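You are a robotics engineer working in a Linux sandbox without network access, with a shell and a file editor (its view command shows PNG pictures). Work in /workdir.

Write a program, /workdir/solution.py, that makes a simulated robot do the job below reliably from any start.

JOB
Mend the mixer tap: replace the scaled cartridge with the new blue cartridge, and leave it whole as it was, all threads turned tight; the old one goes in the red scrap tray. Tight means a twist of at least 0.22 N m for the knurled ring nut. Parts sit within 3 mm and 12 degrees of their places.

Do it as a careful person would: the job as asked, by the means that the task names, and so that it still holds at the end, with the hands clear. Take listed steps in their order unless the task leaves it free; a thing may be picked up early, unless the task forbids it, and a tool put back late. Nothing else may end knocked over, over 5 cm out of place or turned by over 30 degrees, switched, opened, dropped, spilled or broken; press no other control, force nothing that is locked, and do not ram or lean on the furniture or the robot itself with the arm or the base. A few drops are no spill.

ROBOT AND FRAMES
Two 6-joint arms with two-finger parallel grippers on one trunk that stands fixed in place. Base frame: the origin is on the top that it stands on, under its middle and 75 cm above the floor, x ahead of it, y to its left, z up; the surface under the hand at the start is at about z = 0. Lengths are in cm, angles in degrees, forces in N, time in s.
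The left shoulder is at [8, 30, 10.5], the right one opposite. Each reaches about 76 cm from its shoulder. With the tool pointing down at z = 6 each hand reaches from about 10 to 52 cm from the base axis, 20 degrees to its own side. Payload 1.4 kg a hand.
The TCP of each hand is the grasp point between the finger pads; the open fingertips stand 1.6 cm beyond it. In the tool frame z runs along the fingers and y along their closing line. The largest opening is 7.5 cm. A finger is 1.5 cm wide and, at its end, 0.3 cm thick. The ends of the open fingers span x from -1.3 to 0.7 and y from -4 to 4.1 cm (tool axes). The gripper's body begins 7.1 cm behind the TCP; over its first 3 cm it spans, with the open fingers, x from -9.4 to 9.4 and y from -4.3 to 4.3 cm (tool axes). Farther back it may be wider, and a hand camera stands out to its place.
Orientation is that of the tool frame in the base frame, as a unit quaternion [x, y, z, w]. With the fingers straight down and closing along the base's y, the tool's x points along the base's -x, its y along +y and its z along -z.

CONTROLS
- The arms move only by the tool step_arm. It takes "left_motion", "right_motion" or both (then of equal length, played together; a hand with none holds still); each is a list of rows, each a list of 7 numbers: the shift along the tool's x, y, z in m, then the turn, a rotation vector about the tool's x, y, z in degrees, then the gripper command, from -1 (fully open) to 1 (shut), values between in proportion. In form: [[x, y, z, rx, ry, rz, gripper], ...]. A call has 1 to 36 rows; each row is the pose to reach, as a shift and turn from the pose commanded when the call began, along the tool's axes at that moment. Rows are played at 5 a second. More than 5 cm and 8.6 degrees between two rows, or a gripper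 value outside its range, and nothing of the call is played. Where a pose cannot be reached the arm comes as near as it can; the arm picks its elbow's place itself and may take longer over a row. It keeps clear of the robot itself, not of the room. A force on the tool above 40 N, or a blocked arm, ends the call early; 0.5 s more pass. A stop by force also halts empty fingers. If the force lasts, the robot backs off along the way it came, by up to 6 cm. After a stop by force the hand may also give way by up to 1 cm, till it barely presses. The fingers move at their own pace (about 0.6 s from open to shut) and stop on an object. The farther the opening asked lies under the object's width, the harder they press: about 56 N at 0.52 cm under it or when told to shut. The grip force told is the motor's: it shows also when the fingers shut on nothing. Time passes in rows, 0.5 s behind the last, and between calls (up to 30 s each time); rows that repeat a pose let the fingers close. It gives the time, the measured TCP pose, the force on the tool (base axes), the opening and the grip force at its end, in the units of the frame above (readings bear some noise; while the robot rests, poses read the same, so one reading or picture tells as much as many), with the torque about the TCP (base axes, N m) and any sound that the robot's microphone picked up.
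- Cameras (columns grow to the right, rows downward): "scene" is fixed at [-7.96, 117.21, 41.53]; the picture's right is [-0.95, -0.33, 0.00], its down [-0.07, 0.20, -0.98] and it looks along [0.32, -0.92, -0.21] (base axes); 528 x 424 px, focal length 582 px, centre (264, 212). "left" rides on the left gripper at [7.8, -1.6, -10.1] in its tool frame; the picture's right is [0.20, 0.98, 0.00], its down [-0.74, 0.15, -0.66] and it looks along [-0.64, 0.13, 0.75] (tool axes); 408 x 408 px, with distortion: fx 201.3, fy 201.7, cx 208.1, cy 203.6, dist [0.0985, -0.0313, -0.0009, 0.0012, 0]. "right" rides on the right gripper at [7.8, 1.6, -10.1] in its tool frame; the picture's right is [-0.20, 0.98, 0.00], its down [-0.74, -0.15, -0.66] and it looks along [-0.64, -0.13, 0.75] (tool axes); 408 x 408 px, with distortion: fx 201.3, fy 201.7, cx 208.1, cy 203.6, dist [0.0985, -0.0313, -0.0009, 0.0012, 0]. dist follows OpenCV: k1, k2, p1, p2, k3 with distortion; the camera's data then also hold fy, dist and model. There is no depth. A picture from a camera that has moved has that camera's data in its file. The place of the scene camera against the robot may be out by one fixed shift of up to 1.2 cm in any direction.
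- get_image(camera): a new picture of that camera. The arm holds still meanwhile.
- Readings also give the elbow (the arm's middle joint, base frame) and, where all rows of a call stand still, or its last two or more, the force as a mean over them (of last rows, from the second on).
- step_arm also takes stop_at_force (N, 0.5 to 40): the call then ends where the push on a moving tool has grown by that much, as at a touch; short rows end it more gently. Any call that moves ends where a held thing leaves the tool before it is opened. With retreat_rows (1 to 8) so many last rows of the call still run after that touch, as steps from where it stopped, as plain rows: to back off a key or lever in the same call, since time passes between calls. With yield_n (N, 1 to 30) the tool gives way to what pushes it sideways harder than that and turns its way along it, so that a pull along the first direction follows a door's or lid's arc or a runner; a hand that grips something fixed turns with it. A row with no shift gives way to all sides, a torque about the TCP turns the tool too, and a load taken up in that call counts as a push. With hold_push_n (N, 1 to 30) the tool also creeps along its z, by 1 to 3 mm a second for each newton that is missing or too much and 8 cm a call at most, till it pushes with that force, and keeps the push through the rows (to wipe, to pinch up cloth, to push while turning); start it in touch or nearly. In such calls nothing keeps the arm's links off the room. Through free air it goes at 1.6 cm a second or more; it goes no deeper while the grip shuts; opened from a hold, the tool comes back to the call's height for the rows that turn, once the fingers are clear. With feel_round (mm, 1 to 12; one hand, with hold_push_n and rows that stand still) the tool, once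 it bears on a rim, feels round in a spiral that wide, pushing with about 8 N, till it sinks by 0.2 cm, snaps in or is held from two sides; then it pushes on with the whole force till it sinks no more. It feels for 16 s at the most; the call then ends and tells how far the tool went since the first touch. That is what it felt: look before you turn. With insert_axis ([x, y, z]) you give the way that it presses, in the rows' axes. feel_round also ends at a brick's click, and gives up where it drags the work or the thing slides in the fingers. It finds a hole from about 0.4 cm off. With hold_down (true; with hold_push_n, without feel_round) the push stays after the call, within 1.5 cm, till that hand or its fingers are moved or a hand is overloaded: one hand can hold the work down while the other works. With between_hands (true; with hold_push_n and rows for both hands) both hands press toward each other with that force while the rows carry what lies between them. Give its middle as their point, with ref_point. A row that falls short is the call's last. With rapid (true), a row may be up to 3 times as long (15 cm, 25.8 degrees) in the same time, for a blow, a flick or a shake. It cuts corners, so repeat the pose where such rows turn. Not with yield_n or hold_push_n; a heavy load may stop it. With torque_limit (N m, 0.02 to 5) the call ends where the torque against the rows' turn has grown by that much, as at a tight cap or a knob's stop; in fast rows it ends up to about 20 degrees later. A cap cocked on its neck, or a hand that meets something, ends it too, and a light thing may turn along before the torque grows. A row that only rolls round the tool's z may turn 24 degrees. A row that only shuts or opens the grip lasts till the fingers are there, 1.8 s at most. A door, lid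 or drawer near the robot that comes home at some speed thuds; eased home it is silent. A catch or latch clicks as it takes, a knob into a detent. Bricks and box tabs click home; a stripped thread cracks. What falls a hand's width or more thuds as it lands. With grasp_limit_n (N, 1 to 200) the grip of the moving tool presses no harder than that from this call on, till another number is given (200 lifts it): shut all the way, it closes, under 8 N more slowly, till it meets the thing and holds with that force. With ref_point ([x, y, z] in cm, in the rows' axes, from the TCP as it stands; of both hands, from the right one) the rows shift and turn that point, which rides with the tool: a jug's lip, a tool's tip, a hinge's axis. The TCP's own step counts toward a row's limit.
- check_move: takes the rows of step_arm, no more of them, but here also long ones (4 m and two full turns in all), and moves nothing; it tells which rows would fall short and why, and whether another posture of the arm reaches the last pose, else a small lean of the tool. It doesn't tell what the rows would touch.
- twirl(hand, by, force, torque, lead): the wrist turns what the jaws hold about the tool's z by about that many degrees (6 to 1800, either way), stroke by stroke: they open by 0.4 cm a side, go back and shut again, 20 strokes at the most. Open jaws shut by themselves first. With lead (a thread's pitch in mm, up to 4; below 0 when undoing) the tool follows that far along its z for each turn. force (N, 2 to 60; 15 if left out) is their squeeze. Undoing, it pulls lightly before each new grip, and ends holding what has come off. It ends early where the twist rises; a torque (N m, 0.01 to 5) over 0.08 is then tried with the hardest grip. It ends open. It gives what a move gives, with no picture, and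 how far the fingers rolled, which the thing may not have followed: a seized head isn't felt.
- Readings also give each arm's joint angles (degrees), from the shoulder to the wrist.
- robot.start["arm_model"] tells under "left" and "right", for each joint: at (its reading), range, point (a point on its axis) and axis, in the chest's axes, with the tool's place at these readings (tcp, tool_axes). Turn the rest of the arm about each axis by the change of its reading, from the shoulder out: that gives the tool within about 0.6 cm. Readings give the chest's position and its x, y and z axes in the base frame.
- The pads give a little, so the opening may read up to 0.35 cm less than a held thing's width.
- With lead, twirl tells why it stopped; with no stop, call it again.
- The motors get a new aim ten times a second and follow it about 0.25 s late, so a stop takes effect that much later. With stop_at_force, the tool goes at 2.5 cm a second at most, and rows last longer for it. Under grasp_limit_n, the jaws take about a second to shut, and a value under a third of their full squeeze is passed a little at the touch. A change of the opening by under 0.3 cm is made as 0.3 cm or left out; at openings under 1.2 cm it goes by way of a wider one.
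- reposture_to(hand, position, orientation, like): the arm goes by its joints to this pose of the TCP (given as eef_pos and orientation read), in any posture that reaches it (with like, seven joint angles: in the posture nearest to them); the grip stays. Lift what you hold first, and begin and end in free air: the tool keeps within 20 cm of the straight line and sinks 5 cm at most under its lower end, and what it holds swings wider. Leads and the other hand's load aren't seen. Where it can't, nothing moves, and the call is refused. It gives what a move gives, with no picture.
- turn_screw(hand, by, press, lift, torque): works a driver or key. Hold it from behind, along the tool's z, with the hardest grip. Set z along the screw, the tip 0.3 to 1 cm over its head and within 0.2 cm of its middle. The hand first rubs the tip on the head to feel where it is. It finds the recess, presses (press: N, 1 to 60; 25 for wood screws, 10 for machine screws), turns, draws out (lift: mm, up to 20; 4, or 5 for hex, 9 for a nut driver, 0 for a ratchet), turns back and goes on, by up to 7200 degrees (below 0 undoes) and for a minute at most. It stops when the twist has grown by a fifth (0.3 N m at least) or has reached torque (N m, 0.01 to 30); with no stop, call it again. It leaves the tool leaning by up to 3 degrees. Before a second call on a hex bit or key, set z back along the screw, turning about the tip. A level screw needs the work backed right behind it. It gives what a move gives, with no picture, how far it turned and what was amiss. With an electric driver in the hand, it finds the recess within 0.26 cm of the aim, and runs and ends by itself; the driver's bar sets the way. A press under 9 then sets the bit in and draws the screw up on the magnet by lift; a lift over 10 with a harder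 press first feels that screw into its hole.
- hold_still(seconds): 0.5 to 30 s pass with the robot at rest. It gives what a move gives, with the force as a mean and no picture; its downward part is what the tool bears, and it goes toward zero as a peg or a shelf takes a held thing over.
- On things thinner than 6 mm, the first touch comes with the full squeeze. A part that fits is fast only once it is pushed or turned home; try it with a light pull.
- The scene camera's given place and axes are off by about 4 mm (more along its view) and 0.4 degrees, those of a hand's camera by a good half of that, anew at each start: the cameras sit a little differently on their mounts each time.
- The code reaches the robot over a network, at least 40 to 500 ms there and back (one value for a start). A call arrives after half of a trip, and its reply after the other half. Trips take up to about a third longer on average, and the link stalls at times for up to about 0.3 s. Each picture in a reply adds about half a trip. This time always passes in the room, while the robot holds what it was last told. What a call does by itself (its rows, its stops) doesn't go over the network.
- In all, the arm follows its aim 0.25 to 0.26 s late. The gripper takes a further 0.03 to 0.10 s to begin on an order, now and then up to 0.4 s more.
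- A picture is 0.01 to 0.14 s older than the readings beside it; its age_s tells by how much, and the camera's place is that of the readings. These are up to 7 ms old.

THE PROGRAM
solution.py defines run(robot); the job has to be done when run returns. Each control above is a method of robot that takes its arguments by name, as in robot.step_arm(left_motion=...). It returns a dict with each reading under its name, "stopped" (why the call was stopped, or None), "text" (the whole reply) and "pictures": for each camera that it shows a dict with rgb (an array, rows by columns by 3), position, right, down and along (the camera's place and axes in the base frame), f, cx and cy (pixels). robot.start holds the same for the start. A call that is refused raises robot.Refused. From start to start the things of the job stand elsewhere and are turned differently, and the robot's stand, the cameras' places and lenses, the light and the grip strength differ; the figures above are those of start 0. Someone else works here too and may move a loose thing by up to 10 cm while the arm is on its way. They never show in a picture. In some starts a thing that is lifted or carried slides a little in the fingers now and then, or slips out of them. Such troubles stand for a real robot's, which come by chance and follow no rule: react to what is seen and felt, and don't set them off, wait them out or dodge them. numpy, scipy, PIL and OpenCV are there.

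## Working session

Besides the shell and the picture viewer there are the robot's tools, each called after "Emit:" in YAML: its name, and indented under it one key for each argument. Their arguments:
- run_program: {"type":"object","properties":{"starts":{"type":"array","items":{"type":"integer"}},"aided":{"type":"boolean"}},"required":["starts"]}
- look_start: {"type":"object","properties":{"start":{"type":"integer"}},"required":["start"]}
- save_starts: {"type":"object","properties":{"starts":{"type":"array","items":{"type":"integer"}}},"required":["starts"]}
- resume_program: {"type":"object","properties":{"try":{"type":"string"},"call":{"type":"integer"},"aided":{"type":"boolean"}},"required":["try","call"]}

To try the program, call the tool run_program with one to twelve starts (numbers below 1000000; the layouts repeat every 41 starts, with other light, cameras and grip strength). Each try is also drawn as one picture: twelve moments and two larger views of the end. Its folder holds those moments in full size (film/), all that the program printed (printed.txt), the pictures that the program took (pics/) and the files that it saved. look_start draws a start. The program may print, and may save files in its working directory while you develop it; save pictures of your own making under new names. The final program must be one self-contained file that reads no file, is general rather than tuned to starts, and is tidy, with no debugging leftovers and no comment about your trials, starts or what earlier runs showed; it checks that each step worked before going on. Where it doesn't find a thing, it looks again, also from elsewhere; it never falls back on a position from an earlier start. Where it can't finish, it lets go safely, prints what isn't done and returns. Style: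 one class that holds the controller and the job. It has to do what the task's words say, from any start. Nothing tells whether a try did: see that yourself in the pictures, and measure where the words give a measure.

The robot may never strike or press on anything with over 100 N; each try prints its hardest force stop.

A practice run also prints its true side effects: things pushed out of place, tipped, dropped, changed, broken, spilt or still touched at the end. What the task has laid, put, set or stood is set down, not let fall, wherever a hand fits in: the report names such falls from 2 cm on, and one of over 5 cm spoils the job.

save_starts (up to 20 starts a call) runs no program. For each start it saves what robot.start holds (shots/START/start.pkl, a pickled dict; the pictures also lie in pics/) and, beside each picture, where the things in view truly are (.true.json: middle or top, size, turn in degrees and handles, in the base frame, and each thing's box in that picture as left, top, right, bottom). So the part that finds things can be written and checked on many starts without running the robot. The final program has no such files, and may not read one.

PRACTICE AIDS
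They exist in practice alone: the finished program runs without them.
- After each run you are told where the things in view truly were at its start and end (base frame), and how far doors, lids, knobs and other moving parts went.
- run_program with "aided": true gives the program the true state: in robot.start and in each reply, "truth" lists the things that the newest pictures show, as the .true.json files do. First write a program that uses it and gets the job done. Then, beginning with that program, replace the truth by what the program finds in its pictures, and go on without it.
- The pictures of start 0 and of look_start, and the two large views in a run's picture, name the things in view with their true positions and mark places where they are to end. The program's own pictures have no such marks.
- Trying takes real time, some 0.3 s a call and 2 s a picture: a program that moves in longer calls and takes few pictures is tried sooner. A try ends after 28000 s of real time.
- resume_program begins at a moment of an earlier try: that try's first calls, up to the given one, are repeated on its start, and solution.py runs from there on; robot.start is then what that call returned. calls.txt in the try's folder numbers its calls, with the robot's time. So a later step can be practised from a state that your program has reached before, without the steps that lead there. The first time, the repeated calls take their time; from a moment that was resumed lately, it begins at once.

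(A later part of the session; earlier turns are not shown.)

```bash
cd /workdir && wc -l src/*.py dev/*.py && cat src/geo.py
```

```text
   378 src/geo.py
   869 src/job.py
    45 dev/ba1.py
    39 dev/ba2.py
    70 dev/ba3.py
    31 dev/ba4.py
    68 dev/ba5.py
    27 dev/bias.py
    32 dev/bias2.py
    22 dev/build.py
    29 dev/cal.py
    36 dev/dims.py
    32 dev/e1.py
     9 dev/e2.py
    15 dev/e3.py
    31 dev/e4.py
    42 dev/ex0.py
    42 dev/fing.py
   149 dev/geo_old.py
   363 dev/geo_v2.py
   761 dev/job_v1.py
   862 dev/job_v2.py
    41 dev/kin.py
    21 dev/lg.py
    30 dev/lib0.py
    81 dev/lib1.py
    22 dev/mont.py
    33 dev/ov.py
    16 dev/shapes0.py
    40 dev/t1.py
    19 dev/t2.py
    13 dev/t3.py
    14 dev/t4.py
    20 dev/tab.py
    18 dev/tints.py
    11 dev/tri.py
    68 dev/vis.py
    12 dev/wall.py
    62 dev/wrap.py
    18 dev/x1.py
    18 dev/zoom.py
  4509 total
"""Replaces the cartridge of a mixer tap.

Lengths are in cm and angles in degrees. Poses are 4 x 4 frames. A part's frame has its origin in the
middle of its underside and z up along its axis; the spout, the lever's handle and the key lie toward -y.
"""
from types import SimpleNamespace

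import cv2
import numpy as np
from scipy.optimize import least_squares
from scipy.spatial.transform import Rotation


def square(half, height):
    corners = [(-half, -half, height), (half, -half, height), (half, half, height), (-half, half, height)]
    return list(zip(corners, corners[1:] + corners[:1]))


# Edges that show in a picture: rings (radius, height, rounding), walls (radius, low, high), lines and slabs.
# Solids that hide what lies behind them: tubes (inner, outer, low, high) and boxes (x, y and z ranges).
CARTRIDGE = dict(
    rings=[(1.24, 0.05, 0), (1.25, 3.07, 0), (0.84, 5.38, 0.15)],
    walls=[(1.26, 0.4, 3.1), (0.84, 3.1, 5.3)],
    lines=square(0.42, 6.82) + square(0.42, 5.4) + [(a, (*a[:2], 6.82)) for a, _ in square(0.42, 5.4)],
    tubes=[(0, 1.25, 0, 3.07), (0, 0.82, 0, 5.38)],
    boxes=[(-0.42, 0.42, -0.42, 0.42, 5, 6.82)])
KEY = [((-0.25, -1.6, 2.4), (0.25, -1.6, 2.4)), ((-0.25, -1.25, 2.95), (0.25, -1.25, 2.95))] + [
    edge for x in (-0.25, 0.25) for edge in (((x, -1.6, 2.4), (x, -1.6, 2.95)), ((x, -1.25, 2.95), (x, -1.6, 2.95)))]
SHAPES = {
    'tap': dict(
        slabs=[(-8.5, 8.5, -10, 7, 0.15, 1.1)],
        rings=[(2.71, 1.63, 0), (2.25, 8.55, 0), (1.59, 9.7, 0), (1.26, 9.72, 0), (1.65, 8.55, 0)],
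        walls=[(1.65, 8.5, 9.7)],
        tubes=[(0, 2.2, 0, 8.5), (1.3, 1.6, 8.4, 9.7)], boxes=[(-1.2, 1.2, -10.7, -2.3, 3, 7.2)]),
    'old cartridge': CARTRIDGE,
    'new cartridge': dict(CARTRIDGE, lines=CARTRIDGE['lines'] + KEY,
                          boxes=CARTRIDGE['boxes'] + [(-0.24, 0.24, -1.6, 0, 2.4, 2.95)]),
    'nut': dict(
        rings=[(2.0, 0.1, 0), (1.99, 1.29, 0), (0.95, 1.38, 0)], walls=[(2.0, 0, 1.35)],
        tubes=[(1.65, 1.97, 0, 1.3), (0.97, 1.97, 1.0, 1.33)]),
    'dome': dict(
        rings=[(2.29, 0.0, 0), (2.3, 2.21, 0.58), (0.95, 2.3, 0)], walls=[(2.3, 0, 1.6)],
        tubes=[(2.05, 2.29, 0, 1.6), (0.97, 2.1, 1.5, 2.0), (0.97, 1.7, 1.9, 2.18)]),
    'collar': dict(
        rings=[(1.35, 0.06, 0), (1.35, 0.9, 0), (0.92, 0.87, 0), (0.91, 0.1, 0)], walls=[(1.34, 0, 0.9)],
        tubes=[(0.95, 1.32, 0, 0.87)]),
    'lever': dict(
        rings=[(1.9, 0.1, 0), (1.6, 2.38, 0)], walls=[(1.9, 0, 1.6)],
        lines=[((x, -1.9, 2.1), (x, -7.1, 2.1)) for x in (-1.0, 1.0)] + [((-0.7, -7.5, 2.1), (0.7, -7.5, 2.1))],
        tubes=[(0, 1.88, 0, 1.6), (0, 1.59, 0, 2.38)], boxes=[(-1, 1, -7.5, 0, 1.7, 2.08)]),
    'hub': dict(rings=[(1.59, 2.38, 0)]),
    'plate': dict(slabs=[(-8.5, 8.5, -8.5, 8.5, 0.15, 1.1)]),
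    'board': dict(slabs=[(-11, 11, -12, 12, 0.1, 1.1)]),
    'tray': dict(lines=square(7.5, 2.2)),
    'fingers': dict(lines=[
        ((x0, side * (3.75 + y0), z0), (x1, side * (3.75 + y1), z1)) for side in (-1, 1)
        for x0, y0, z0, x1, y1, z1 in ((0.47, 0.03, 1.56, -0.77, -0.03, 1.34), (-0.77, -0.03, 1.34, -5.36, 0.26, -3.6),
                                       (0.56, 0.32, 1.26, 0.54, 0.77, -1.2), (0.54, 0.77, -1.2, 0.53, 1.79, -3.59))]),
}
# The dome's wall mirrors what it stands on: its lower edge fades, and the rim of its shoulder shows instead.
SHAPES['standing dome'] = dict(SHAPES['dome'], rings=[(2.3, 1.8, 0), (2.3, 2.21, 0.58), (0.93, 2.3, 0)], walls=[])

# Flat things by their size and by their tint: ranges of log(red / blue) and log(red / green).
SLABS = {'plate': ((17, 17), (-0.7, -0.18), (-0.45, -0.12)),
         'board': ((22, 24), (0.28, 0.75), (0.06, 0.35)),
         'tray': ((15, 15), (0.6, 3.0), (0.55, 3.0))}

DOWN = np.diag([-1.0, 1.0, -1.0])
UP = np.array([0.0, 0.0, 1.0])


def turn(vector):
    """Rotation matrix of a rotation vector."""
    return cv2.Rodrigues(np.radians(np.asarray(vector, float)))[0]


def frame(place=(0, 0, 0), axes=np.eye(3)):
    result = np.eye(4)
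    result[:3, :3], result[:3, 3] = axes, place
    return result


def upright(place, yaw=0.0):
    return frame(place, turn(UP * yaw))


def raised(pose, height, yaw=0.0):
    """The pose moved along and turned about its own z."""
    return pose @ upright(UP * height, yaw)


def nudge(step):
    """Frame of a shift and a rotation vector."""
    return frame(step[:3], turn(step[3:]))


def step_of(move):
    return np.r_[move[:3, 3], Rotation.from_matrix(move[:3, :3]).as_rotvec(degrees=True)]


def inv(pose):
    return frame(-pose[:3, :3].T @ pose[:3, 3], pose[:3, :3].T)


def carry(pose, points):
    return np.asarray(points, float) @ pose[:3, :3].T + pose[:3, 3]


def yaw_of(pose):
    return np.degrees(np.arctan2(pose[1, 0] - pose[0, 1], pose[0, 0] + pose[1, 1]))


def tilt_of(pose):
    return np.degrees(np.arccos(np.clip(pose[2, 2], -1, 1)))


def bearing_of(vector):
    return np.degrees(np.arctan2(vector[1], vector[0]))


def wrap(angle):
    return (angle + 180.0) % 360.0 - 180.0


def norm(vector):
    return float(np.linalg.norm(vector))


def forward(model, joints):
    """The tool's pose at these joint angles, and its Jacobian."""
    axes, shift, lines = np.eye(3), np.zeros(3), []
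    for axis, point, angle in zip(model.axis, model.point, joints - model.at):
        at = axes @ point + shift
        lines.append((axes @ axis, at))
        axes = axes @ turn(axis * angle)
        shift = at - axes @ point
    pose = frame(shift, axes) @ model.tool
    spins, points = np.moveaxis(np.array(lines), 1, 0)
    return pose, np.vstack([np.cross(spins, pose[:3, 3] - points).T, spins.T])


def solve(model, pose):
    """Joint angles that give this pose of the tool, or None."""
    joints = model.at.copy()
    bearing = bearing_of(pose[:3, 3] - model.point[0])
    joints[0] += bearing * model.axis[0, 2]
    joints[5] += wrap(yaw_of(pose[:3, :3] @ DOWN) - bearing) * model.axis[5, 2]
    for _ in range(25):
        now, jacobian = forward(model, joints)
        error = np.r_[pose[:3, 3] - now[:3, 3], cv2.Rodrigues(pose[:3, :3] @ now[:3, :3].T)[0].ravel()]
        if np.abs(error).max() < 3e-4:
            return joints
        change = np.degrees(np.linalg.solve(jacobian.T @ jacobian + 1e-6 * np.eye(6), jacobian.T @ error))
        joints += change * min(1.0, 25 / np.abs(change).max())
    return None


def project(pic, points):
    """Pixels of points that are given in the base frame."""
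    local = carry(inv(pic.pose), points)
    depth = np.maximum(local[..., 2], 0.5)
    x, y = local[..., 0] / depth, local[..., 1] / depth
    spread = np.minimum(x * x + y * y, 2.2)
    k1, k2, p1, p2, k3 = pic.dist
    gain = 1 + spread * (k1 + spread * (k2 + spread * k3))
    return np.stack([x * gain + 2 * p1 * x * y + p2 * (spread + 2 * x * x),
                     y * gain + 2 * p2 * x * y + p1 * (spread + 2 * y * y)], -1) * pic.focal + pic.centre


def sample(image, pixels):
    grid = np.float32(pixels if pixels.ndim == 3 else pixels[:, None])
    values = cv2.remap(image, grid, None, cv2.INTER_LINEAR, borderMode=cv2.BORDER_REPLICATE)
    return values if pixels.ndim == 3 else values[:, 0]


def tint(pic, points):
    """Log of red over blue and of red over green at these points; the gripper's body gives the grey."""
    grey = pic.rgb[-63:-8, 130:290].mean((0, 1))
    colour = np.log((sample(cv2.GaussianBlur(pic.rgb, (0, 0), 1.0), project(pic, points)) + 2) / (grey + 2))
    return colour[..., 0] - colour[..., 2], colour[..., 0] - colour[..., 1]


def outline(shape, eye):
    """Points on a shape's edges as they are seen from eye, and the tangents there."""
    found = []
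    bearing, distance = np.arctan2(eye[1], eye[0]), np.hypot(eye[0], eye[1])
    for radius, height, rounding in shape.get('rings', ()):
        theta = np.linspace(0, 2 * np.pi, int(16 + 18 * radius), endpoint=False)
        radial = np.c_[np.cos(theta), np.sin(theta), 0 * theta]
        points, keep = radial * (radius - rounding) + UP * (height - rounding), theta >= 0
        if rounding:
            across, above = ((eye - points) * radial).sum(1), eye[2] - points[:, 2]
            slope = np.arctan2(above, across) - np.arccos(rounding / np.hypot(above, across))
            points = points + rounding * (radial * np.cos(slope)[:, None] + UP * np.sin(slope)[:, None])
            keep = slope > 0
        found.append((points[keep], np.cross(UP, radial)[keep]))
    for radius, low, high in shape.get('walls', ()):
        heights = np.arange(low + 0.15, high - 0.1, 0.2)[:, None]
        for side in (-1, 1) if distance > radius else ():
            theta = bearing + side * np.arccos(radius / distance)
            found.append((radius * np.array([np.cos(theta), np.sin(theta), 0]) + UP * heights, UP + 0 * heights))
    lines = list(shape.get('lines', ()))
    for x0, x1, y0, y1, low, high in shape.get('slabs', ()):
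        corners = np.array([[x0, y0], [x1, y0], [x1, y1], [x0, y1]])
        for a, b in zip(corners, np.roll(corners, -1, 0)):
            height = low if (eye[:2] - a) @ [b[1] - a[1], a[0] - b[0]] > 0 else high
            lines.append(((*a, height), (*b, height)))
    for a, b in np.array(lines, float):
        length = norm(b - a)
        share = np.linspace(0, 1, int(min(length / 0.2, 8 + 2 * length)) + 3)[1:-1, None]
        found.append((a + share * (b - a), (b - a) / length + 0 * share))
    return [np.concatenate(column) for column in zip(*found)]


def inside(shape, points, margin):
    """Which points lie in the shape's solids, grown by margin."""
    x, y, z = np.moveaxis(points, -1, 0)
    radius, hit = np.hypot(x, y), np.zeros(x.shape, bool)
    for inner, outer, low, high in shape.get('tubes', ()):
        hit |= ((radius > inner - margin) | (inner == 0)) & (radius < outer + margin) & (z > low - margin) & (z < high + margin)
    for x0, x1, y0, y1, low, high in shape.get('boxes', ()):
        hit |= (x > x0 - margin) & (x < x1 + margin) & (y > y0 - margin) & (y < y1 + margin) & (z > low - margin) & (z < high + margin)
    return hit


def in_gripper(points, opening, margin):
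    """Which points, given in the tool's frame, lie in a finger or in the gripper's body, grown by margin."""
    x, y, z = np.moveaxis(points, -1, 0)
    back, out = 1.56 - z, np.abs(y) - opening / 2
    finger = ((back > -margin) & (out > -margin) & (out < 0.3 + margin + 0.2 * back + 0.25 * np.maximum(back - 2.7, 0))
              & (x < 0.55 + margin) & (x > -0.6 - margin - 0.95 * np.minimum(back, 6)))
    return finger & (back < 9) | (z < -5.5) & (x < 1.2) & (x > -9.4) & (np.abs(y) < 8)


def visible(pic, points, own=(), others=()):
    """Which points are in the picture and hidden neither by the gripper nor by a (name, pose) pair."""
    toward = pic.pose[:3, 3] - points
    distance = np.linalg.norm(toward, axis=1)[:, None]
    toward = toward / distance
    pixels = project(pic, points)
    clear = (pixels > 4).all(1) & (pixels < np.array(pic.rgb.shape[1::-1]) - 5).all(1)
    near = pic.pose[:3, 3] - np.minimum(np.arange(6, 17, 0.25), distance)[..., None] * toward[:, None]
    clear &= ~in_gripper(carry(inv(pic.tool), near), pic.opening, 0.12).any(1)
    if own or others:
        rays = points[:, None] + np.r_[np.arange(0.1, 3, 0.1), np.arange(3, 22, 0.35)][:, None] * toward[:, None]
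        for group, margin in ((own, -0.03), (others, 0.15)):
            for name, pose in group:
                clear &= ~inside(SHAPES[name], carry(inv(pose), rays), margin).any(1)
    return clear


def seen_edges(pic, stack, pose, others=()):
    """Visible edge points and their tangents, in the pose's frame, of shapes stacked as {name: height}."""
    own = [(name, raised(pose, height)) for name, height in stack.items()]
    found = []
    for (name, at), height in zip(own, stack.values()):
        points, tangents = outline(SHAPES[name], carry(inv(at), pic.pose[:3, 3]))
        keep = visible(pic, carry(at, points), own, others) | (name == 'fingers')
        found.append((points[keep] + UP * height, tangents[keep]))
    return [np.concatenate(column) for column in zip(*found)]


def pixels_and_normals(pic, pose, points, tangents):
    pixels = project(pic, carry(pose, points))
    along = project(pic, carry(pose, points + 0.01 * tangents)) - pixels
    return pixels, along @ [[0, 1], [-1, 0]] / (np.linalg.norm(along, axis=1)[:, None] + 1e-9)


def nearest_edges(pic, pixels, normals, reach):
    """How far along each normal the likeliest edge lies, and how clear it is, from 0 to 1."""
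    offsets = np.arange(-2 * np.ceil(reach) - 4, 2 * np.ceil(reach) + 5) / 2
    across, along = pixels[:, None] + offsets[:, None] * normals[:, None], (normals @ [[0, 1], [-1, 0]])[:, None]
    colour = sum(sample(pic.rgb, across + k * along) for k in (-1.2, 0, 1.2)) / 3
    slope = np.linalg.norm(colour[:, 3:] - colour[:, :-3], axis=2)
    before, peak, after = slope[:, :-2], slope[:, 1:-1], slope[:, 2:]
    offsets = (offsets[4:-1] + offsets[1:-4]) / 2
    strength = peak / (3 * np.sqrt((colour[:, 4:-1] + colour[:, 1:-4]).mean(2) / 2 + 8))
    clarity = np.where((peak >= before) & (peak > after), strength ** 2 / (strength ** 2 + 0.25), 0)
    best = np.arange(len(pixels)), (clarity * np.sqrt(strength) * np.exp(-0.5 * (offsets / (0.6 * reach)) ** 2)).argmax(1)
    refined = offsets + np.clip(0.25 * (before - after) / np.minimum(before - 2 * peak + after, -1e-4), -0.5, 0.5)
    return refined[best], clarity[best]


def edge_maps(rgb):
    """How clear an edge each pixel has across each of eight directions."""
    tone = cv2.GaussianBlur(np.sqrt(rgb + 8), (0, 0), 0.8)
    dx, dy = cv2.Sobel(tone, -1, 1, 0) / 8, cv2.Sobel(tone, -1, 0, 1) / 8
    xx, xy, yy = (dx * dx).sum(2), (dx * dy).sum(2), (dy * dy).sum(2)
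    maps = []
    for theta in np.arange(8) * np.pi / 8:
        power = np.float32(xx * np.cos(theta) ** 2 + xy * np.sin(2 * theta) + yy * np.sin(theta) ** 2)
        clarity = power ** 2 / (xx + yy + 0.12) ** 2
        maps.append(clarity - 0.7 * cv2.blur(clarity, (9, 9)))
    return np.array(maps)


def best_shift(pic, pixels, normals, reach):
    """The shift of an outline, up to reach pixels, that lays it best on the picture's edges, and its score."""
    steps = np.arange(-reach, reach + 1)
    kinds = np.round(np.arctan2(normals[:, 1], normals[:, 0]) * 8 / np.pi).astype(int) % 8
    columns, rows = (np.clip(np.round(pixels[:, k, None]).astype(int) + steps, 0, pic.rgb.shape[1 - k] - 1) for k in (0, 1))
    scores = pic.edges[kinds[:, None, None], rows[:, :, None], columns[:, None, :]].mean(0)
    scores *= 1 - 0.1 * (steps[:, None] ** 2 + steps ** 2) / (reach + 1) ** 2
    row, column = np.unravel_index(scores.argmax(), scores.shape)
    return np.array([steps[column], steps[row]]), float(scores.max())


def edge_score(pic, name, pose, others=()):
    """By how many of a part's edge points the picture speaks for this pose rather than against it."""
    points, tangents = seen_edges(pic, {name: 0.0}, pose, others)
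    if len(points) < 12:
        return 0.0
    gaps, clarity = nearest_edges(pic, *pixels_and_normals(pic, pose, points, tangents), 1.5)
    return float((clarity * np.exp(-0.5 * gaps ** 2) - 0.4).sum())


def match(pic, stack, guess, spread, centre=np.eye(4), others=(), search=0, reaches=(3, 2, 1.5, 1.5)):
    """Fits the pose of a stack of shapes to a picture, starting from a guess with the given spread.

    The spread holds for shifts along and turns about the axes of centre, a frame within the stack.
    Gives the pose, the share of its edges that the picture bears out, and the fit's information matrix.
    """
    prior = np.diag(np.asarray(spread, float) ** -2)
    state, pose = np.zeros(6), guess
    for stage, reach in enumerate((1.5,) * bool(search) + tuple(reaches)):
        points, tangents = seen_edges(pic, stack, pose, others)
        if len(points) < 12:
            return SimpleNamespace(pose=guess, support=0.0, count=0, information=prior)
        pixels, normals = pixels_and_normals(pic, pose, points, tangents)
        if search and not stage:
            gaps, clarity = normals @ best_shift(pic, pixels, normals, search)[0], np.ones(len(points))
        else:
            gaps, clarity = nearest_edges(pic, pixels, normals, reach)
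        moved = [project(pic, carry(pose @ centre @ nudge(step) @ inv(centre), points)) for step in 0.01 * np.eye(6)]
        slopes = np.array([((there - pixels) * normals).sum(1) for there in moved]).T / 0.01
        noise, change = max(0.3, reach / 5), np.zeros(6)
        for softness in (8, 4, 2, 1.5, 1.5, 1.5):
            weights = clarity / (1 + ((gaps - slopes @ change) / (noise * softness)) ** 2) ** 2 / (6 * noise ** 2)
            if search and not stage:
                weights = clarity
            information = slopes.T * weights @ slopes + prior
            change = np.linalg.solve(information, slopes.T * weights @ gaps - prior @ state)
        state += change
        pose = guess @ centre @ nudge(state) @ inv(centre)
    borne_out = (np.abs(gaps - slopes @ change) < 0.75) & (clarity > 0.3)
    return SimpleNamespace(pose=pose, support=float(borne_out.mean()), count=len(points), information=information)


def find_slab(pic, name, others=()):
    """Looks for a flat thing by its tint and size. Gives its middle as a pose, and a score up to 1."""
    size, warm_range, red_range = SLABS[name]
    cell = 0.75
    grid = np.stack(np.meshgrid(np.arange(0, 60, cell), np.arange(-55, 72, cell), [1.1], indexing='ij'), -1)[:, :, 0]
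    warm, red = tint(pic, grid)
    like = (warm > warm_range[0]) & (warm < warm_range[1]) & (red > red_range[0]) & (red < red_range[1])
    known = visible(pic, grid.reshape(-1, 3), others=others).reshape(like.shape)
    votes = np.float32(np.where(like, 1, -1) * known)
    offsets = np.stack(np.meshgrid(*[np.arange(-26, 27) * cell] * 2, indexing='ij'), -1)
    best = (-1.0, None)
    for yaw in range(-180, 0, 3):
        beyond = (np.abs(offsets @ turn(UP * yaw)[:2, :2]) - np.array(size) / 2).max(-1)
        inner, band = beyond < 0, (beyond >= 0) & (beyond < 2)
        scores = cv2.filter2D(votes, -1, np.float32(inner / inner.sum() - band / band.sum()), borderType=cv2.BORDER_CONSTANT) / 2
        if scores.max() > best[0]:
            best = float(scores.max()), upright(grid.reshape(-1, 3)[scores.argmax()] * [1, 1, 0], yaw)
    return best[1], best[0]


def key_turn(pic, pose):
    """By how much the new cartridge is turned from this pose, going by its pale key. None if the key does not show."""
    key = np.array([(x, y, z) for x in (-0.16, 0, 0.16) for y, z in ((-1.6, 2.55), (-1.6, 2.8), (-1.45, 2.95))])
    yaws = np.arange(-180, 180, 2)
    points = np.concatenate([carry(raised(pose, 0, yaw), key) for yaw in yaws])
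    shown = visible(pic, points, [('old cartridge', pose)]).reshape(len(yaws), -1)
    paleness = np.log(sample(pic.rgb, project(pic, points)).min(1) + 8).reshape(shown.shape)
    contrast = paleness - np.maximum(np.roll(paleness, 12, 0), np.roll(paleness, -12, 0))
    scores = (contrast * shown).mean(1)
    return (yaws[scores.argmax()], scores.max())
```

```bash
cd /workdir && sed -n 1,420p src/job.py
```

```text
def part(seat, entry, rim, guided, width, hold, squeeze, past=0.0, push=0.0, top=None, keyed=False, snaps=False):
    """What the job knows of a part.

    seat: its height on the tap; entry: the height it must clear; rim: how far above its seat the close fit begins;
    guided: how far above its seat it must stay upright;
    width, hold, squeeze: its width at the grip, the grip's height on it and the grip's force in N;
    past: how near its seat it is once past every rim; push: the force in N that it is put on with;
    top: the opening of the fingers and the height on the part for pressing it home from above.
    """
    return SimpleNamespace(**locals())


PARTS = {
    'old cartridge': part(6.7, 9.7, 3.0, 3.3, 1.6, 5.15, 200),
    'new cartridge': part(6.7, 9.7, 3.0, 3.8, 1.6, 5.15, 200, 0.2, 24, (0.0, 6.82), keyed=True),
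    'nut': part(8.77, 13.55, 2.3, 2.3, 3.9, 1.85, 200, 0.85, 7),
    'dome': part(8.55, 13.55, 1.65, 2.0, 4.5, 1.85, 35, 0.7, 15, (2.4, 2.25), snaps=True),
    'collar': part(10.78, 13.55, 1.3, 1.5, 2.55, 1.88, 15, 0.3, 7, (2.0, 0.9)),
    'lever': part(12.0, 13.55, 1.55, 2.3, 3.7, 1.85, 200, 0.6, 20, (1.0, 2.38), keyed=True, snaps=True),
}
JOINTS = [0, 1, 3, 4, 5, 6]
CLEAR = 18.0
FINGERTIP = 1.56
TOUCH = 7.0
PITCH = 0.15
WAIST = frame(UP * 10)
BOARD_TOP, TRAY_FLOOR = 1.1, 0.4


def grip_on(name, azimuth, lean=0.0):
    """The tool's pose in a part's frame when it grips that part."""
    return upright(UP * PARTS[name].hold, azimuth) @ frame(axes=turn([0, -lean, 0]) @ DOWN) @ frame([0.1, 0, 0])


def standing(name):
    """The stack of shapes that a part shows when it stands on something."""
    return {'standing dome' if name == 'dome' else name: 0.0}


def azimuth_of(tool):
    return yaw_of(tool[:3, :3] @ DOWN)


def above(pose, height):
    return frame(UP * height) @ pose


def at_height(pose, height):
    return frame([*pose[:2, 3], height], pose[:3, :3])


def levelled(pose, height=0.0):
    """The pose stood upright, and raised by height."""
    return upright(pose[:3, 3] + UP * height, yaw_of(pose))


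class TapRepair:
    """The controller of the two arms, and the job. A step that fails raises RuntimeError."""

    def __init__(self, robot):
        self.robot, self.reading = robot, robot.start
        self.fitted = {'tap': 0.0}
        self.fitted.update((name, PARTS[name].seat) for name in ('old cartridge', 'nut', 'dome', 'collar', 'lever'))
        self.loose, self.heard, self.twists = {}, set(), [0.1] * 3
        self.holding = self.held = None
        self.arms = {hand: self.prepare_arm(hand) for hand in ('right', 'left')}

    # Readings and pictures

    def prepare_arm(self, hand):
        given, chest = self.robot.start['arm_model'][hand], np.array(self.robot.start['chest position'])
        axis = np.array(given['axis'])[JOINTS]
        model = SimpleNamespace(
            at=np.array(given['at'])[JOINTS], range=np.array(given['range'])[JOINTS],
            axis=axis / np.linalg.norm(axis, axis=1)[:, None], point=np.array(given['point'])[JOINTS] + chest,
            tool=frame(given['tcp'] + chest, Rotation.from_matrix(np.transpose(given['tool_axes'])).as_matrix()))
        arm = self.arm = SimpleNamespace(hand=hand, model=model, base=model.point[0] * [1, 1, 0], offset=np.zeros(6),
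                                         bias=np.zeros(6), grip=-1.0, table=0.0, drag=0.0, pictures=[], places={},
                                         mount_support=0.0, in_step=True)
        arm.command = self.joints()
        first = self.robot.start['pictures'][hand]
        arm.mount = arm.given_mount = inv(forward(model, arm.command)[0]) @ self.camera_pose(first)
        self.fit_mount(self.picture(first))
        return arm

    def read(self, key):
        return np.array(self.reading[f'{self.arm.hand}_{key}'], float)

    def joints(self):
        return solve(self.arm.model, frame(self.read('eef_pos'), Rotation.from_quat(self.read('orientation')).as_matrix()))

    def pose_at(self, joints):
        """Where the tool truly is when the joints read these angles."""
        return forward(self.arm.model, joints + self.arm.offset)[0]

    def tool(self):
        return self.pose_at(self.joints())

    @staticmethod
    def camera_pose(data):
        axes = np.transpose([data['right'], data['down'], data['along']])
        return frame(data['position'], Rotation.from_matrix(axes).as_matrix())

    def picture(self, data=None):
        arm = self.arm
        data = data or self.robot.get_image(camera=arm.hand)['pictures'][arm.hand]
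        pic = SimpleNamespace(rgb=np.float32(data['rgb']), focal=np.array([data['f'], data.get('fy', data['f'])]),
                              centre=np.array([data['cx'], data['cy']]), dist=data.get('dist', np.zeros(5)),
                              opening=float(self.read('grip_width')),
                              joints=solve(arm.model, self.camera_pose(data) @ inv(arm.given_mount)))
        pic.edges = edge_maps(pic.rgb)
        arm.pictures = arm.pictures[-7:] + [pic]
        return self.placed(pic)

    def placed(self, pic):
        pic.tool = self.pose_at(pic.joints)
        pic.pose = pic.tool @ self.arm.mount
        return pic

    def fit_mount(self, pic):
        """Corrects the camera's place on the hand by the outline of the open fingers."""
        arm = self.arm
        fit = match(pic, {'fingers': 0.0}, pic.tool, [0.3] * 6, arm.mount, reaches=(12, 8, 5, 3, 2, 1.5))
        if fit.support > max(arm.mount_support + 0.1, 0.5):
            arm.mount, arm.mount_support = inv(fit.pose) @ pic.pose, fit.support
        note('mount', arm.hand, arm.mount[:3, 3], fit.support)  #DBG
        self.placed(pic)

    # Motion

    def joints_for(self, pose, margin=2.0):
        """The readings at which the tool truly has this pose, or None if it is out of reach."""
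        model = self.arm.model
        joints = solve(model, pose)
        if joints is not None:
            joints = joints - self.arm.offset
            if (joints > model.range[:, 0] + margin).all() and (joints < model.range[:, 1] - margin).all():
                return joints
        return None

    def leaned(self, pose):
        """The readings for this pose, with the tool leaning outward as little as its reach demands."""
        across = np.cross(pose[:3, 3] - self.arm.base, UP)
        for lean in np.r_[0:10, 10:62:2]:
            joints = self.joints_for(frame(pose[:3, 3], turn(across / norm(across) * lean) @ pose[:3, :3]))
            if joints is not None:
                return joints
        raise RuntimeError('a place is out of reach')

    def line(self, start, end):
        step = step_of(inv(start) @ end)
        count = int(max(norm(step[:3]) / 1.5, norm(step[3:]) / 20)) + 1
        return [self.leaned(start @ nudge(step * k / count)) for k in range(1, count + 1)]

    def play(self, path, pace=3.0, swing=8.0, **options):
        """Moves through a list of joint readings, by at most pace and swing in a row. Tells what stopped it."""
        arm, rows = self.arm, []
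        last = arm.command
        for joints in path:
            joints = np.clip(joints + arm.bias, arm.model.range[:, 0] + 0.4, arm.model.range[:, 1] - 0.4)
            count = 1
            while True:
                between = np.linspace(last, joints, count + 1)
                poses = [forward(arm.model, each)[0] for each in between]
                steps = [step_of(inv(a) @ b) for a, b in zip(poses, poses[1:])]
                excess = max(max(norm(step[:3]) / pace, norm(step[3:]) / swing) for step in steps)
                if excess <= 1:
                    break
                count = int(np.ceil(count * excess))
            rows += zip(between[1:], poses[1:])
            last = joints
        rows.append(rows[-1])
        while rows:
            origin = inv(forward(arm.model, arm.command)[0])
            steps = [step_of(origin @ pose) for _, pose in rows[:36]]
            steps = steps[:next((k for k, step in enumerate(steps) if norm(step[3:]) > 171), 36)]
            motion = [[*map(float, step[:3] / 100), *map(float, step[3:]), arm.grip] for step in steps]
            self.reading = self.robot.step_arm(**{f'{arm.hand}_motion': motion}, **options)
            arm.command, rows = rows[len(steps) - 1][0], rows[len(steps):]
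            text, stopped = self.reading['text'], self.reading['stopped']
            trace(self, len(steps))  #DBG
            self.heard.update(sound for sound in ('snap', 'pop') if sound in text)
            if stopped or 'out of reach' in text or 'commanded pose is now' in text:
                arm.command, arm.bias, arm.in_step, rows = self.joints(), np.zeros(6), False, []
            if self.holding and self.read('grip_width') < PARTS[self.holding].width - 0.8:
                self.lose_hold()
        return stopped

    def aimed(self):
        """The pose that the tool is meant to have."""
        return self.pose_at(self.arm.command - self.arm.bias)

    def glide(self, goal, **options):
        """Moves the tool in a straight line."""
        return self.play(self.line(self.aimed(), goal), **options)

    def get_in_step(self):
        """After a stop, makes the robot's commanded pose and the program's agree again. Needs free air."""
        arm = self.arm
        arm.command, arm.bias, arm.in_step = self.joints(), np.zeros(6), True
        self.reading = self.robot.reposture_to(hand=arm.hand, position=self.read('eef_pos').tolist(),
                                               orientation=self.read('orientation').tolist(),
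                                               like=self.read('joint angles').tolist())

    def travel(self, goal, opening=None):
        """Moves the tool by way of a height that clears everything on the table."""
        if not self.arm.in_step:
            self.glide(at_height(self.tool(), max(self.tool()[2, 3], CLEAR)))
            self.get_in_step()
        here = self.tool()
        self.arm.bias = np.zeros(6)
        if opening is not None:
            self.arm.grip = max(-1.0, 1 - 2 * opening / 7.5)
        start, end = (at_height(pose, max(pose[2, 3], CLEAR)) for pose in (here, goal))
        rise, top = self.line(here, start), self.leaned(end)
        count = int(np.abs(top - rise[-1]).max() / 20) + 1
        over = [self.pose_at(joints) for joints in np.linspace(rise[-1], top, count + 1)[1:-1]]
        over = [self.leaned(at_height(pose, max(pose[2, 3], CLEAR))) for pose in over]
        if self.play(rise + rise[-1:] + over + [top, top] + self.line(end, goal)):
            raise RuntimeError('the arm was stopped on its way')

    def trim(self, goal, gain=0.7):
        """Shifts the commands against the joints' friction, by how far the tool rests from goal."""
        self.arm.bias = np.clip(self.arm.bias + gain * (self.leaned(goal) - self.joints()), -2.0, 2.0)

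    def settle(self, goal, within=0.08):
        self.glide(goal, pace=1.0)
        for _ in range(4):
            error = step_of(inv(self.pose_at(self.leaned(goal))) @ self.tool())
            if norm(error[:3]) < within and norm(error[3:]) < 0.7:
                break
            self.trim(goal)
            self.play([self.leaned(goal)])

    def stay(self, rows=3, **options):
        self.play([self.arm.command - self.arm.bias] * rows, **options)

    def view(self, point, height=25.0, back=7.0, azimuth=0.0):
        """Takes a picture of a spot on the table from above."""
        outward = point - self.arm.base
        distance = norm(outward[:2])
        back = np.clip(back, distance - 32, distance - 17) if height > 22 else back
        self.travel(upright([*point[:2], height], bearing_of(outward) + azimuth) @ frame([-back, 0, 0], DOWN),
                    opening=None if self.holding else 7.5)
        return self.picture()

    def rest(self):
        """Takes the hand up and to its own side."""
        self.travel(upright(self.arm.base + UP * 24, 25 * (self.arm.hand == 'left')) @ frame([18, 0, 0], DOWN), opening=7.5)

    # Finding things

    def in_hand(self, pic):
        return [(self.holding, pic.tool @ self.held)] if self.holding else []

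    def on_tap(self):
        tap = self.arm.places.get('plate')
        return [] if tap is None else [(name, raised(tap, height)) for name, height in self.fitted.items()]

    def stack_of(self, slab):
        return self.fitted if slab == 'plate' else {slab: 0.0}

    def find_flat(self, slab):
        """Searches the table for the tap's plate, the board or the tray. Gives the picture and the fit."""
        arm = self.arm
        hints = sorted((find_slab(self.placed(pic), slab) for pic in arm.pictures), key=lambda hint: -hint[1])
        spots = [pose[:3, 3] for pose, score in hints[:1] if score > 0.28]
        spots += [arm.places[slab][:3, 3]] if slab in arm.places else []
        spots += [carry(upright(arm.base, -np.sign(arm.base[1]) * bearing), [reach, 0, 0])
                  for reach in (32, 45) for bearing in (40, 5, 65) + (-25,) * (arm.hand == 'left')]
        for spot in spots:
            for _ in range(2):
                pic = self.view(spot)
                rough, score = find_slab(pic, slab, self.in_hand(pic))
                note('slab', slab, rough[:2, 3], yaw_of(rough), score)  #DBG
                if score < 0.28 or norm(rough[:2, 3] - spot[:2]) < 6:
                    break
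                spot = rough[:3, 3]
            if score > 0.35:
                doubt = (2, 2, 0.3, 0.6, 0.6, 6) if arm.offset.any() else (2, 2, 2, 4, 4, 6)
                flat = match(pic, {slab: 0.0}, above(rough, arm.table), doubt, others=self.in_hand(pic), reaches=(14, 9, 6, 3)).pose
                shift = frame([0, 1.5 * (slab == 'plate'), 0])
                fits = [match(pic, self.stack_of(slab), raised(flat, 0, yaw) @ shift, doubt, WAIST, self.in_hand(pic),
                              reaches=(4, 3, 2, 1.5) if slab == 'plate' else (9, 5, 3, 2)) for yaw in (0, 90, 180, 270)]
                fit = max(fits, key=lambda each: each.support)
                note('fits', [round(each.support, 2) for each in fits], fit.pose[:3, 3], yaw_of(fit.pose))  #DBG
                show(pic, self.stack_of(slab), fit, self.in_hand(pic))  #DBG
                if fit.support > 0.45:
                    arm.places[slab] = fit.pose
                    return pic, fit
        raise RuntimeError(f'the {slab} was not found')

    def calibrate(self):
        """Finds the tap and, from several views of it, how far the joints' readings are off."""
        arm = self.arm
        pic, fit = self.find_flat('plate')
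        guess = np.r_[np.zeros(6), fit.pose[:2, 3], 0, yaw_of(fit.pose)]
        spread = np.array([1.5, 1.5, 1.5, 4, 4, 4, 10, 10, 0.4, 20])
        views, state = [], guess

        def misfit(values):
            tap = inv(upright(values[6:9], values[9]) @ WAIST)
            errors = [weight @ step_of(tap @ forward(arm.model, joints + values[:6])[0] @ seen @ WAIST)
                      for joints, seen, weight in views]
            return np.concatenate(errors + [(values - guess) / spread])

        for stance in ((21, 4, -50), (19, 3, -100), (19, 3, 0), (19, 3, 100), (20, 4, 50), (18, -1, 0), None):
            if fit.support > 0.5:
                noise = np.linalg.inv(fit.information) + np.diag([0.04] * 3 + [0.1] * 3) ** 2
                views.append((pic.joints, inv(pic.tool) @ fit.pose, np.linalg.cholesky(np.linalg.inv(noise)).T))
                state = least_squares(misfit, state, loss='cauchy', f_scale=3).x
                arm.offset, arm.table, arm.places['plate'] = state[:6], state[8], upright(state[6:9], state[9])
                note('calib', state, np.percentile(np.abs(misfit(state)), [85, 100]), fit.support)  #DBG
            if stance:
                pic = self.view(arm.places['plate'][:3, 3], *stance)
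                fit = match(pic, self.fitted, arm.places['plate'], (1, 1, 1, 2, 2, 4), WAIST, search=22,
                            reaches=(7, 5, 3, 2, 1.5, 1.5))
                show(pic, self.fitted, fit)  #DBG
        if len(views) < 5 or np.percentile(np.abs(misfit(state)), 85) > 4:
            raise RuntimeError('the views of the tap do not agree')

    def track(self, slab, pic):
        """Updates the place of the tap, the board or the tray from a picture. Tells if it is still there."""
        guess = at_height(levelled(self.arm.places[slab]), self.arm.table)
        for search in (6, 25):
            fit = match(pic, self.stack_of(slab), guess, (0.6, 0.6, 0.2, 0.2, 0.2, 2), WAIST, self.in_hand(pic), search)
            if fit.support > 0.55:
                break
        note('track', slab, step_of(inv(guess @ WAIST) @ fit.pose @ WAIST), 'support', fit.support, fit.count)  #DBG
        show(pic, self.stack_of(slab), fit, self.in_hand(pic))  #DBG
        if fit.support > 0.45:
            self.arm.places[slab] = fit.pose
        return fit.support > 0.45

    def tap_in(self, pic):
        """The tap's pose by this picture; if it has gone, it is searched for and the step fails."""
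        if not self.track('plate', pic):
            self.find_flat('plate')
            raise RuntimeError('the tap has moved')
        return self.arm.places['plate']

    def looks_like(self, name, pic, pose):
        """Whether the colour at this pose is that of the part."""
        radius, height, low, high = {'new cartridge': (1.0, 3.07, -3, -0.15), 'old cartridge': (1.0, 3.07, 0.1, 0.7),
                                     'collar': (1.15, 0.9, 0.6, 3), 'nut': (1.5, 1.35, 0.08, 0.7)}.get(name, (1.3, 2.3, -0.3, 0.13))
        theta = np.radians(np.arange(0, 360, 15))
        points = carry(pose, np.c_[radius * np.cos(theta), radius * np.sin(theta), height + 0 * theta])
        points = points[visible(pic, points, [(name, pose)])]
        note('  tint', name, np.median(tint(pic, points), 1) if len(points) else None)  #DBG
        return len(points) > 3 and low < np.median(tint(pic, points)[1]) < high

    def spot_part(self, name, pic, guess, search=14):
        """The pose of a loose part that stands near guess, or None."""
        fit = match(pic, standing(name), guess, (1, 1, 0.12, 0.4, 0.4, 4), frame(UP), self.in_hand(pic), search)
        note('spot', name, fit.pose[:3, 3], yaw_of(fit.pose), 'moved', step_of(inv(guess) @ fit.pose)[:3], 'support', fit.support, fit.count)  #DBG
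        show(pic, standing(name), fit, self.in_hand(pic))  #DBG
        return fit.pose if fit.support > 0.52 and self.looks_like(name, pic, fit.pose) else None

    def ground_at(self, point):
        """The height of the surface under a point."""
        for slab, top, middle in (('board', BOARD_TOP, 0), ('plate', 1.1, -1.5), ('tray', TRAY_FLOOR, 0)):
            if slab in self.arm.places:
                local = carry(inv(levelled(self.arm.places[slab])), point)[:2] - [0, middle]
                if (np.abs(local) < np.array(SLABS[slab][0]) / 2).all():
                    return self.arm.table + top
        return self.arm.table

    def scan_for(self, name, pic, middle, span):
        """Searches a picture for a standing part, within span of middle."""
        shape = {'lever': 'hub', 'new cartridge': 'old cartridge', 'dome': 'standing dome'}.get(name, name)
        known = [pose[:2, 3] for other, pose in self.loose.items() if other != name] + [pose[:2, 3] for _, pose in self.on_tap()[:1]]
        found = []
        for x in np.arange(-span, span + 0.1, 2.5):
            for y in np.arange(-span, span + 0.1, 2.5):
                place = middle + [x, y, 0]
                guess = upright([*place[:2], self.ground_at(place)])
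                points, tangents = seen_edges(pic, {shape: 0.0}, guess, self.in_hand(pic))
                if len(points) > 35:
                    found.append((best_shift(pic, *pixels_and_normals(pic, guess, points, tangents), 12)[1], guess))
        fits = []
        for _, guess in sorted(found, key=lambda each: -each[0])[:25]:
            pose = match(pic, {shape: 0.0}, guess, (2, 2, 0.05, 0.1, 0.1, 20), frame(UP), self.in_hand(pic), 12, (2, 1.5)).pose
            if all(norm(pose[:2, 3] - place) > 2 for place in known) and self.looks_like(name, pic, pose):
                known.append(pose[:2, 3])
                turned = [levelled(raised(pose, 0, yaw)) for yaw in (range(0, 360, 5) if PARTS[name].keyed else [0])]
                guess = max(turned, key=lambda each: edge_score(pic, name, each, self.in_hand(pic)))
                fits.append(match(pic, standing(name), guess, (1, 1, 0.12, 0.4, 0.4, 4), frame(UP), self.in_hand(pic), 3))
        note('scan', name, [(fit.pose[:2, 3], round(yaw_of(fit.pose)), round(fit.support, 2)) for fit in fits])  #DBG
        return [fit.pose for fit in sorted(fits, key=lambda each: -each.support) if fit.support > 0.55]

    def find_part(self, name, near):
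        """Searches for a loose part around a point, and confirms it by a closer look."""
        outward = upright(near, bearing_of(near - self.arm.base))
        for shift in ((0, 0), (-3, 12), (-3, -12), (10, 0), (-10, 0)):
            middle = carry(outward, [*shift, 0])
            for guess in self.scan_for(name, self.view(middle, 19.0, 4.0), middle, 12.5)[:2]:
                pose = self.spot_part(name, self.view(guess[:3, 3], 15.0, 1.0), guess)
                if pose is not None:
                    self.loose[name] = pose
                    return
        raise RuntimeError(f'the {name} was not found')

    def pose_of(self, name):
        return raised(self.arm.places['plate'], self.fitted[name]) if name in self.fitted else self.loose[name]

    def sight(self, name):
        """Looks at a part that is to be gripped; if it has gone, it is searched for and the step fails."""
        pic = self.picture()
        if name in self.fitted:
            self.tap_in(pic)
        else:
            last = self.loose[name]
            pose = self.spot_part(name, pic, levelled(last))
            if pose is None:
                self.find_part(name, last[:3, 3])
                raise RuntimeError(f'the {name} has moved')
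            self.loose[name] = pose
        return self.pose_of(name)
```

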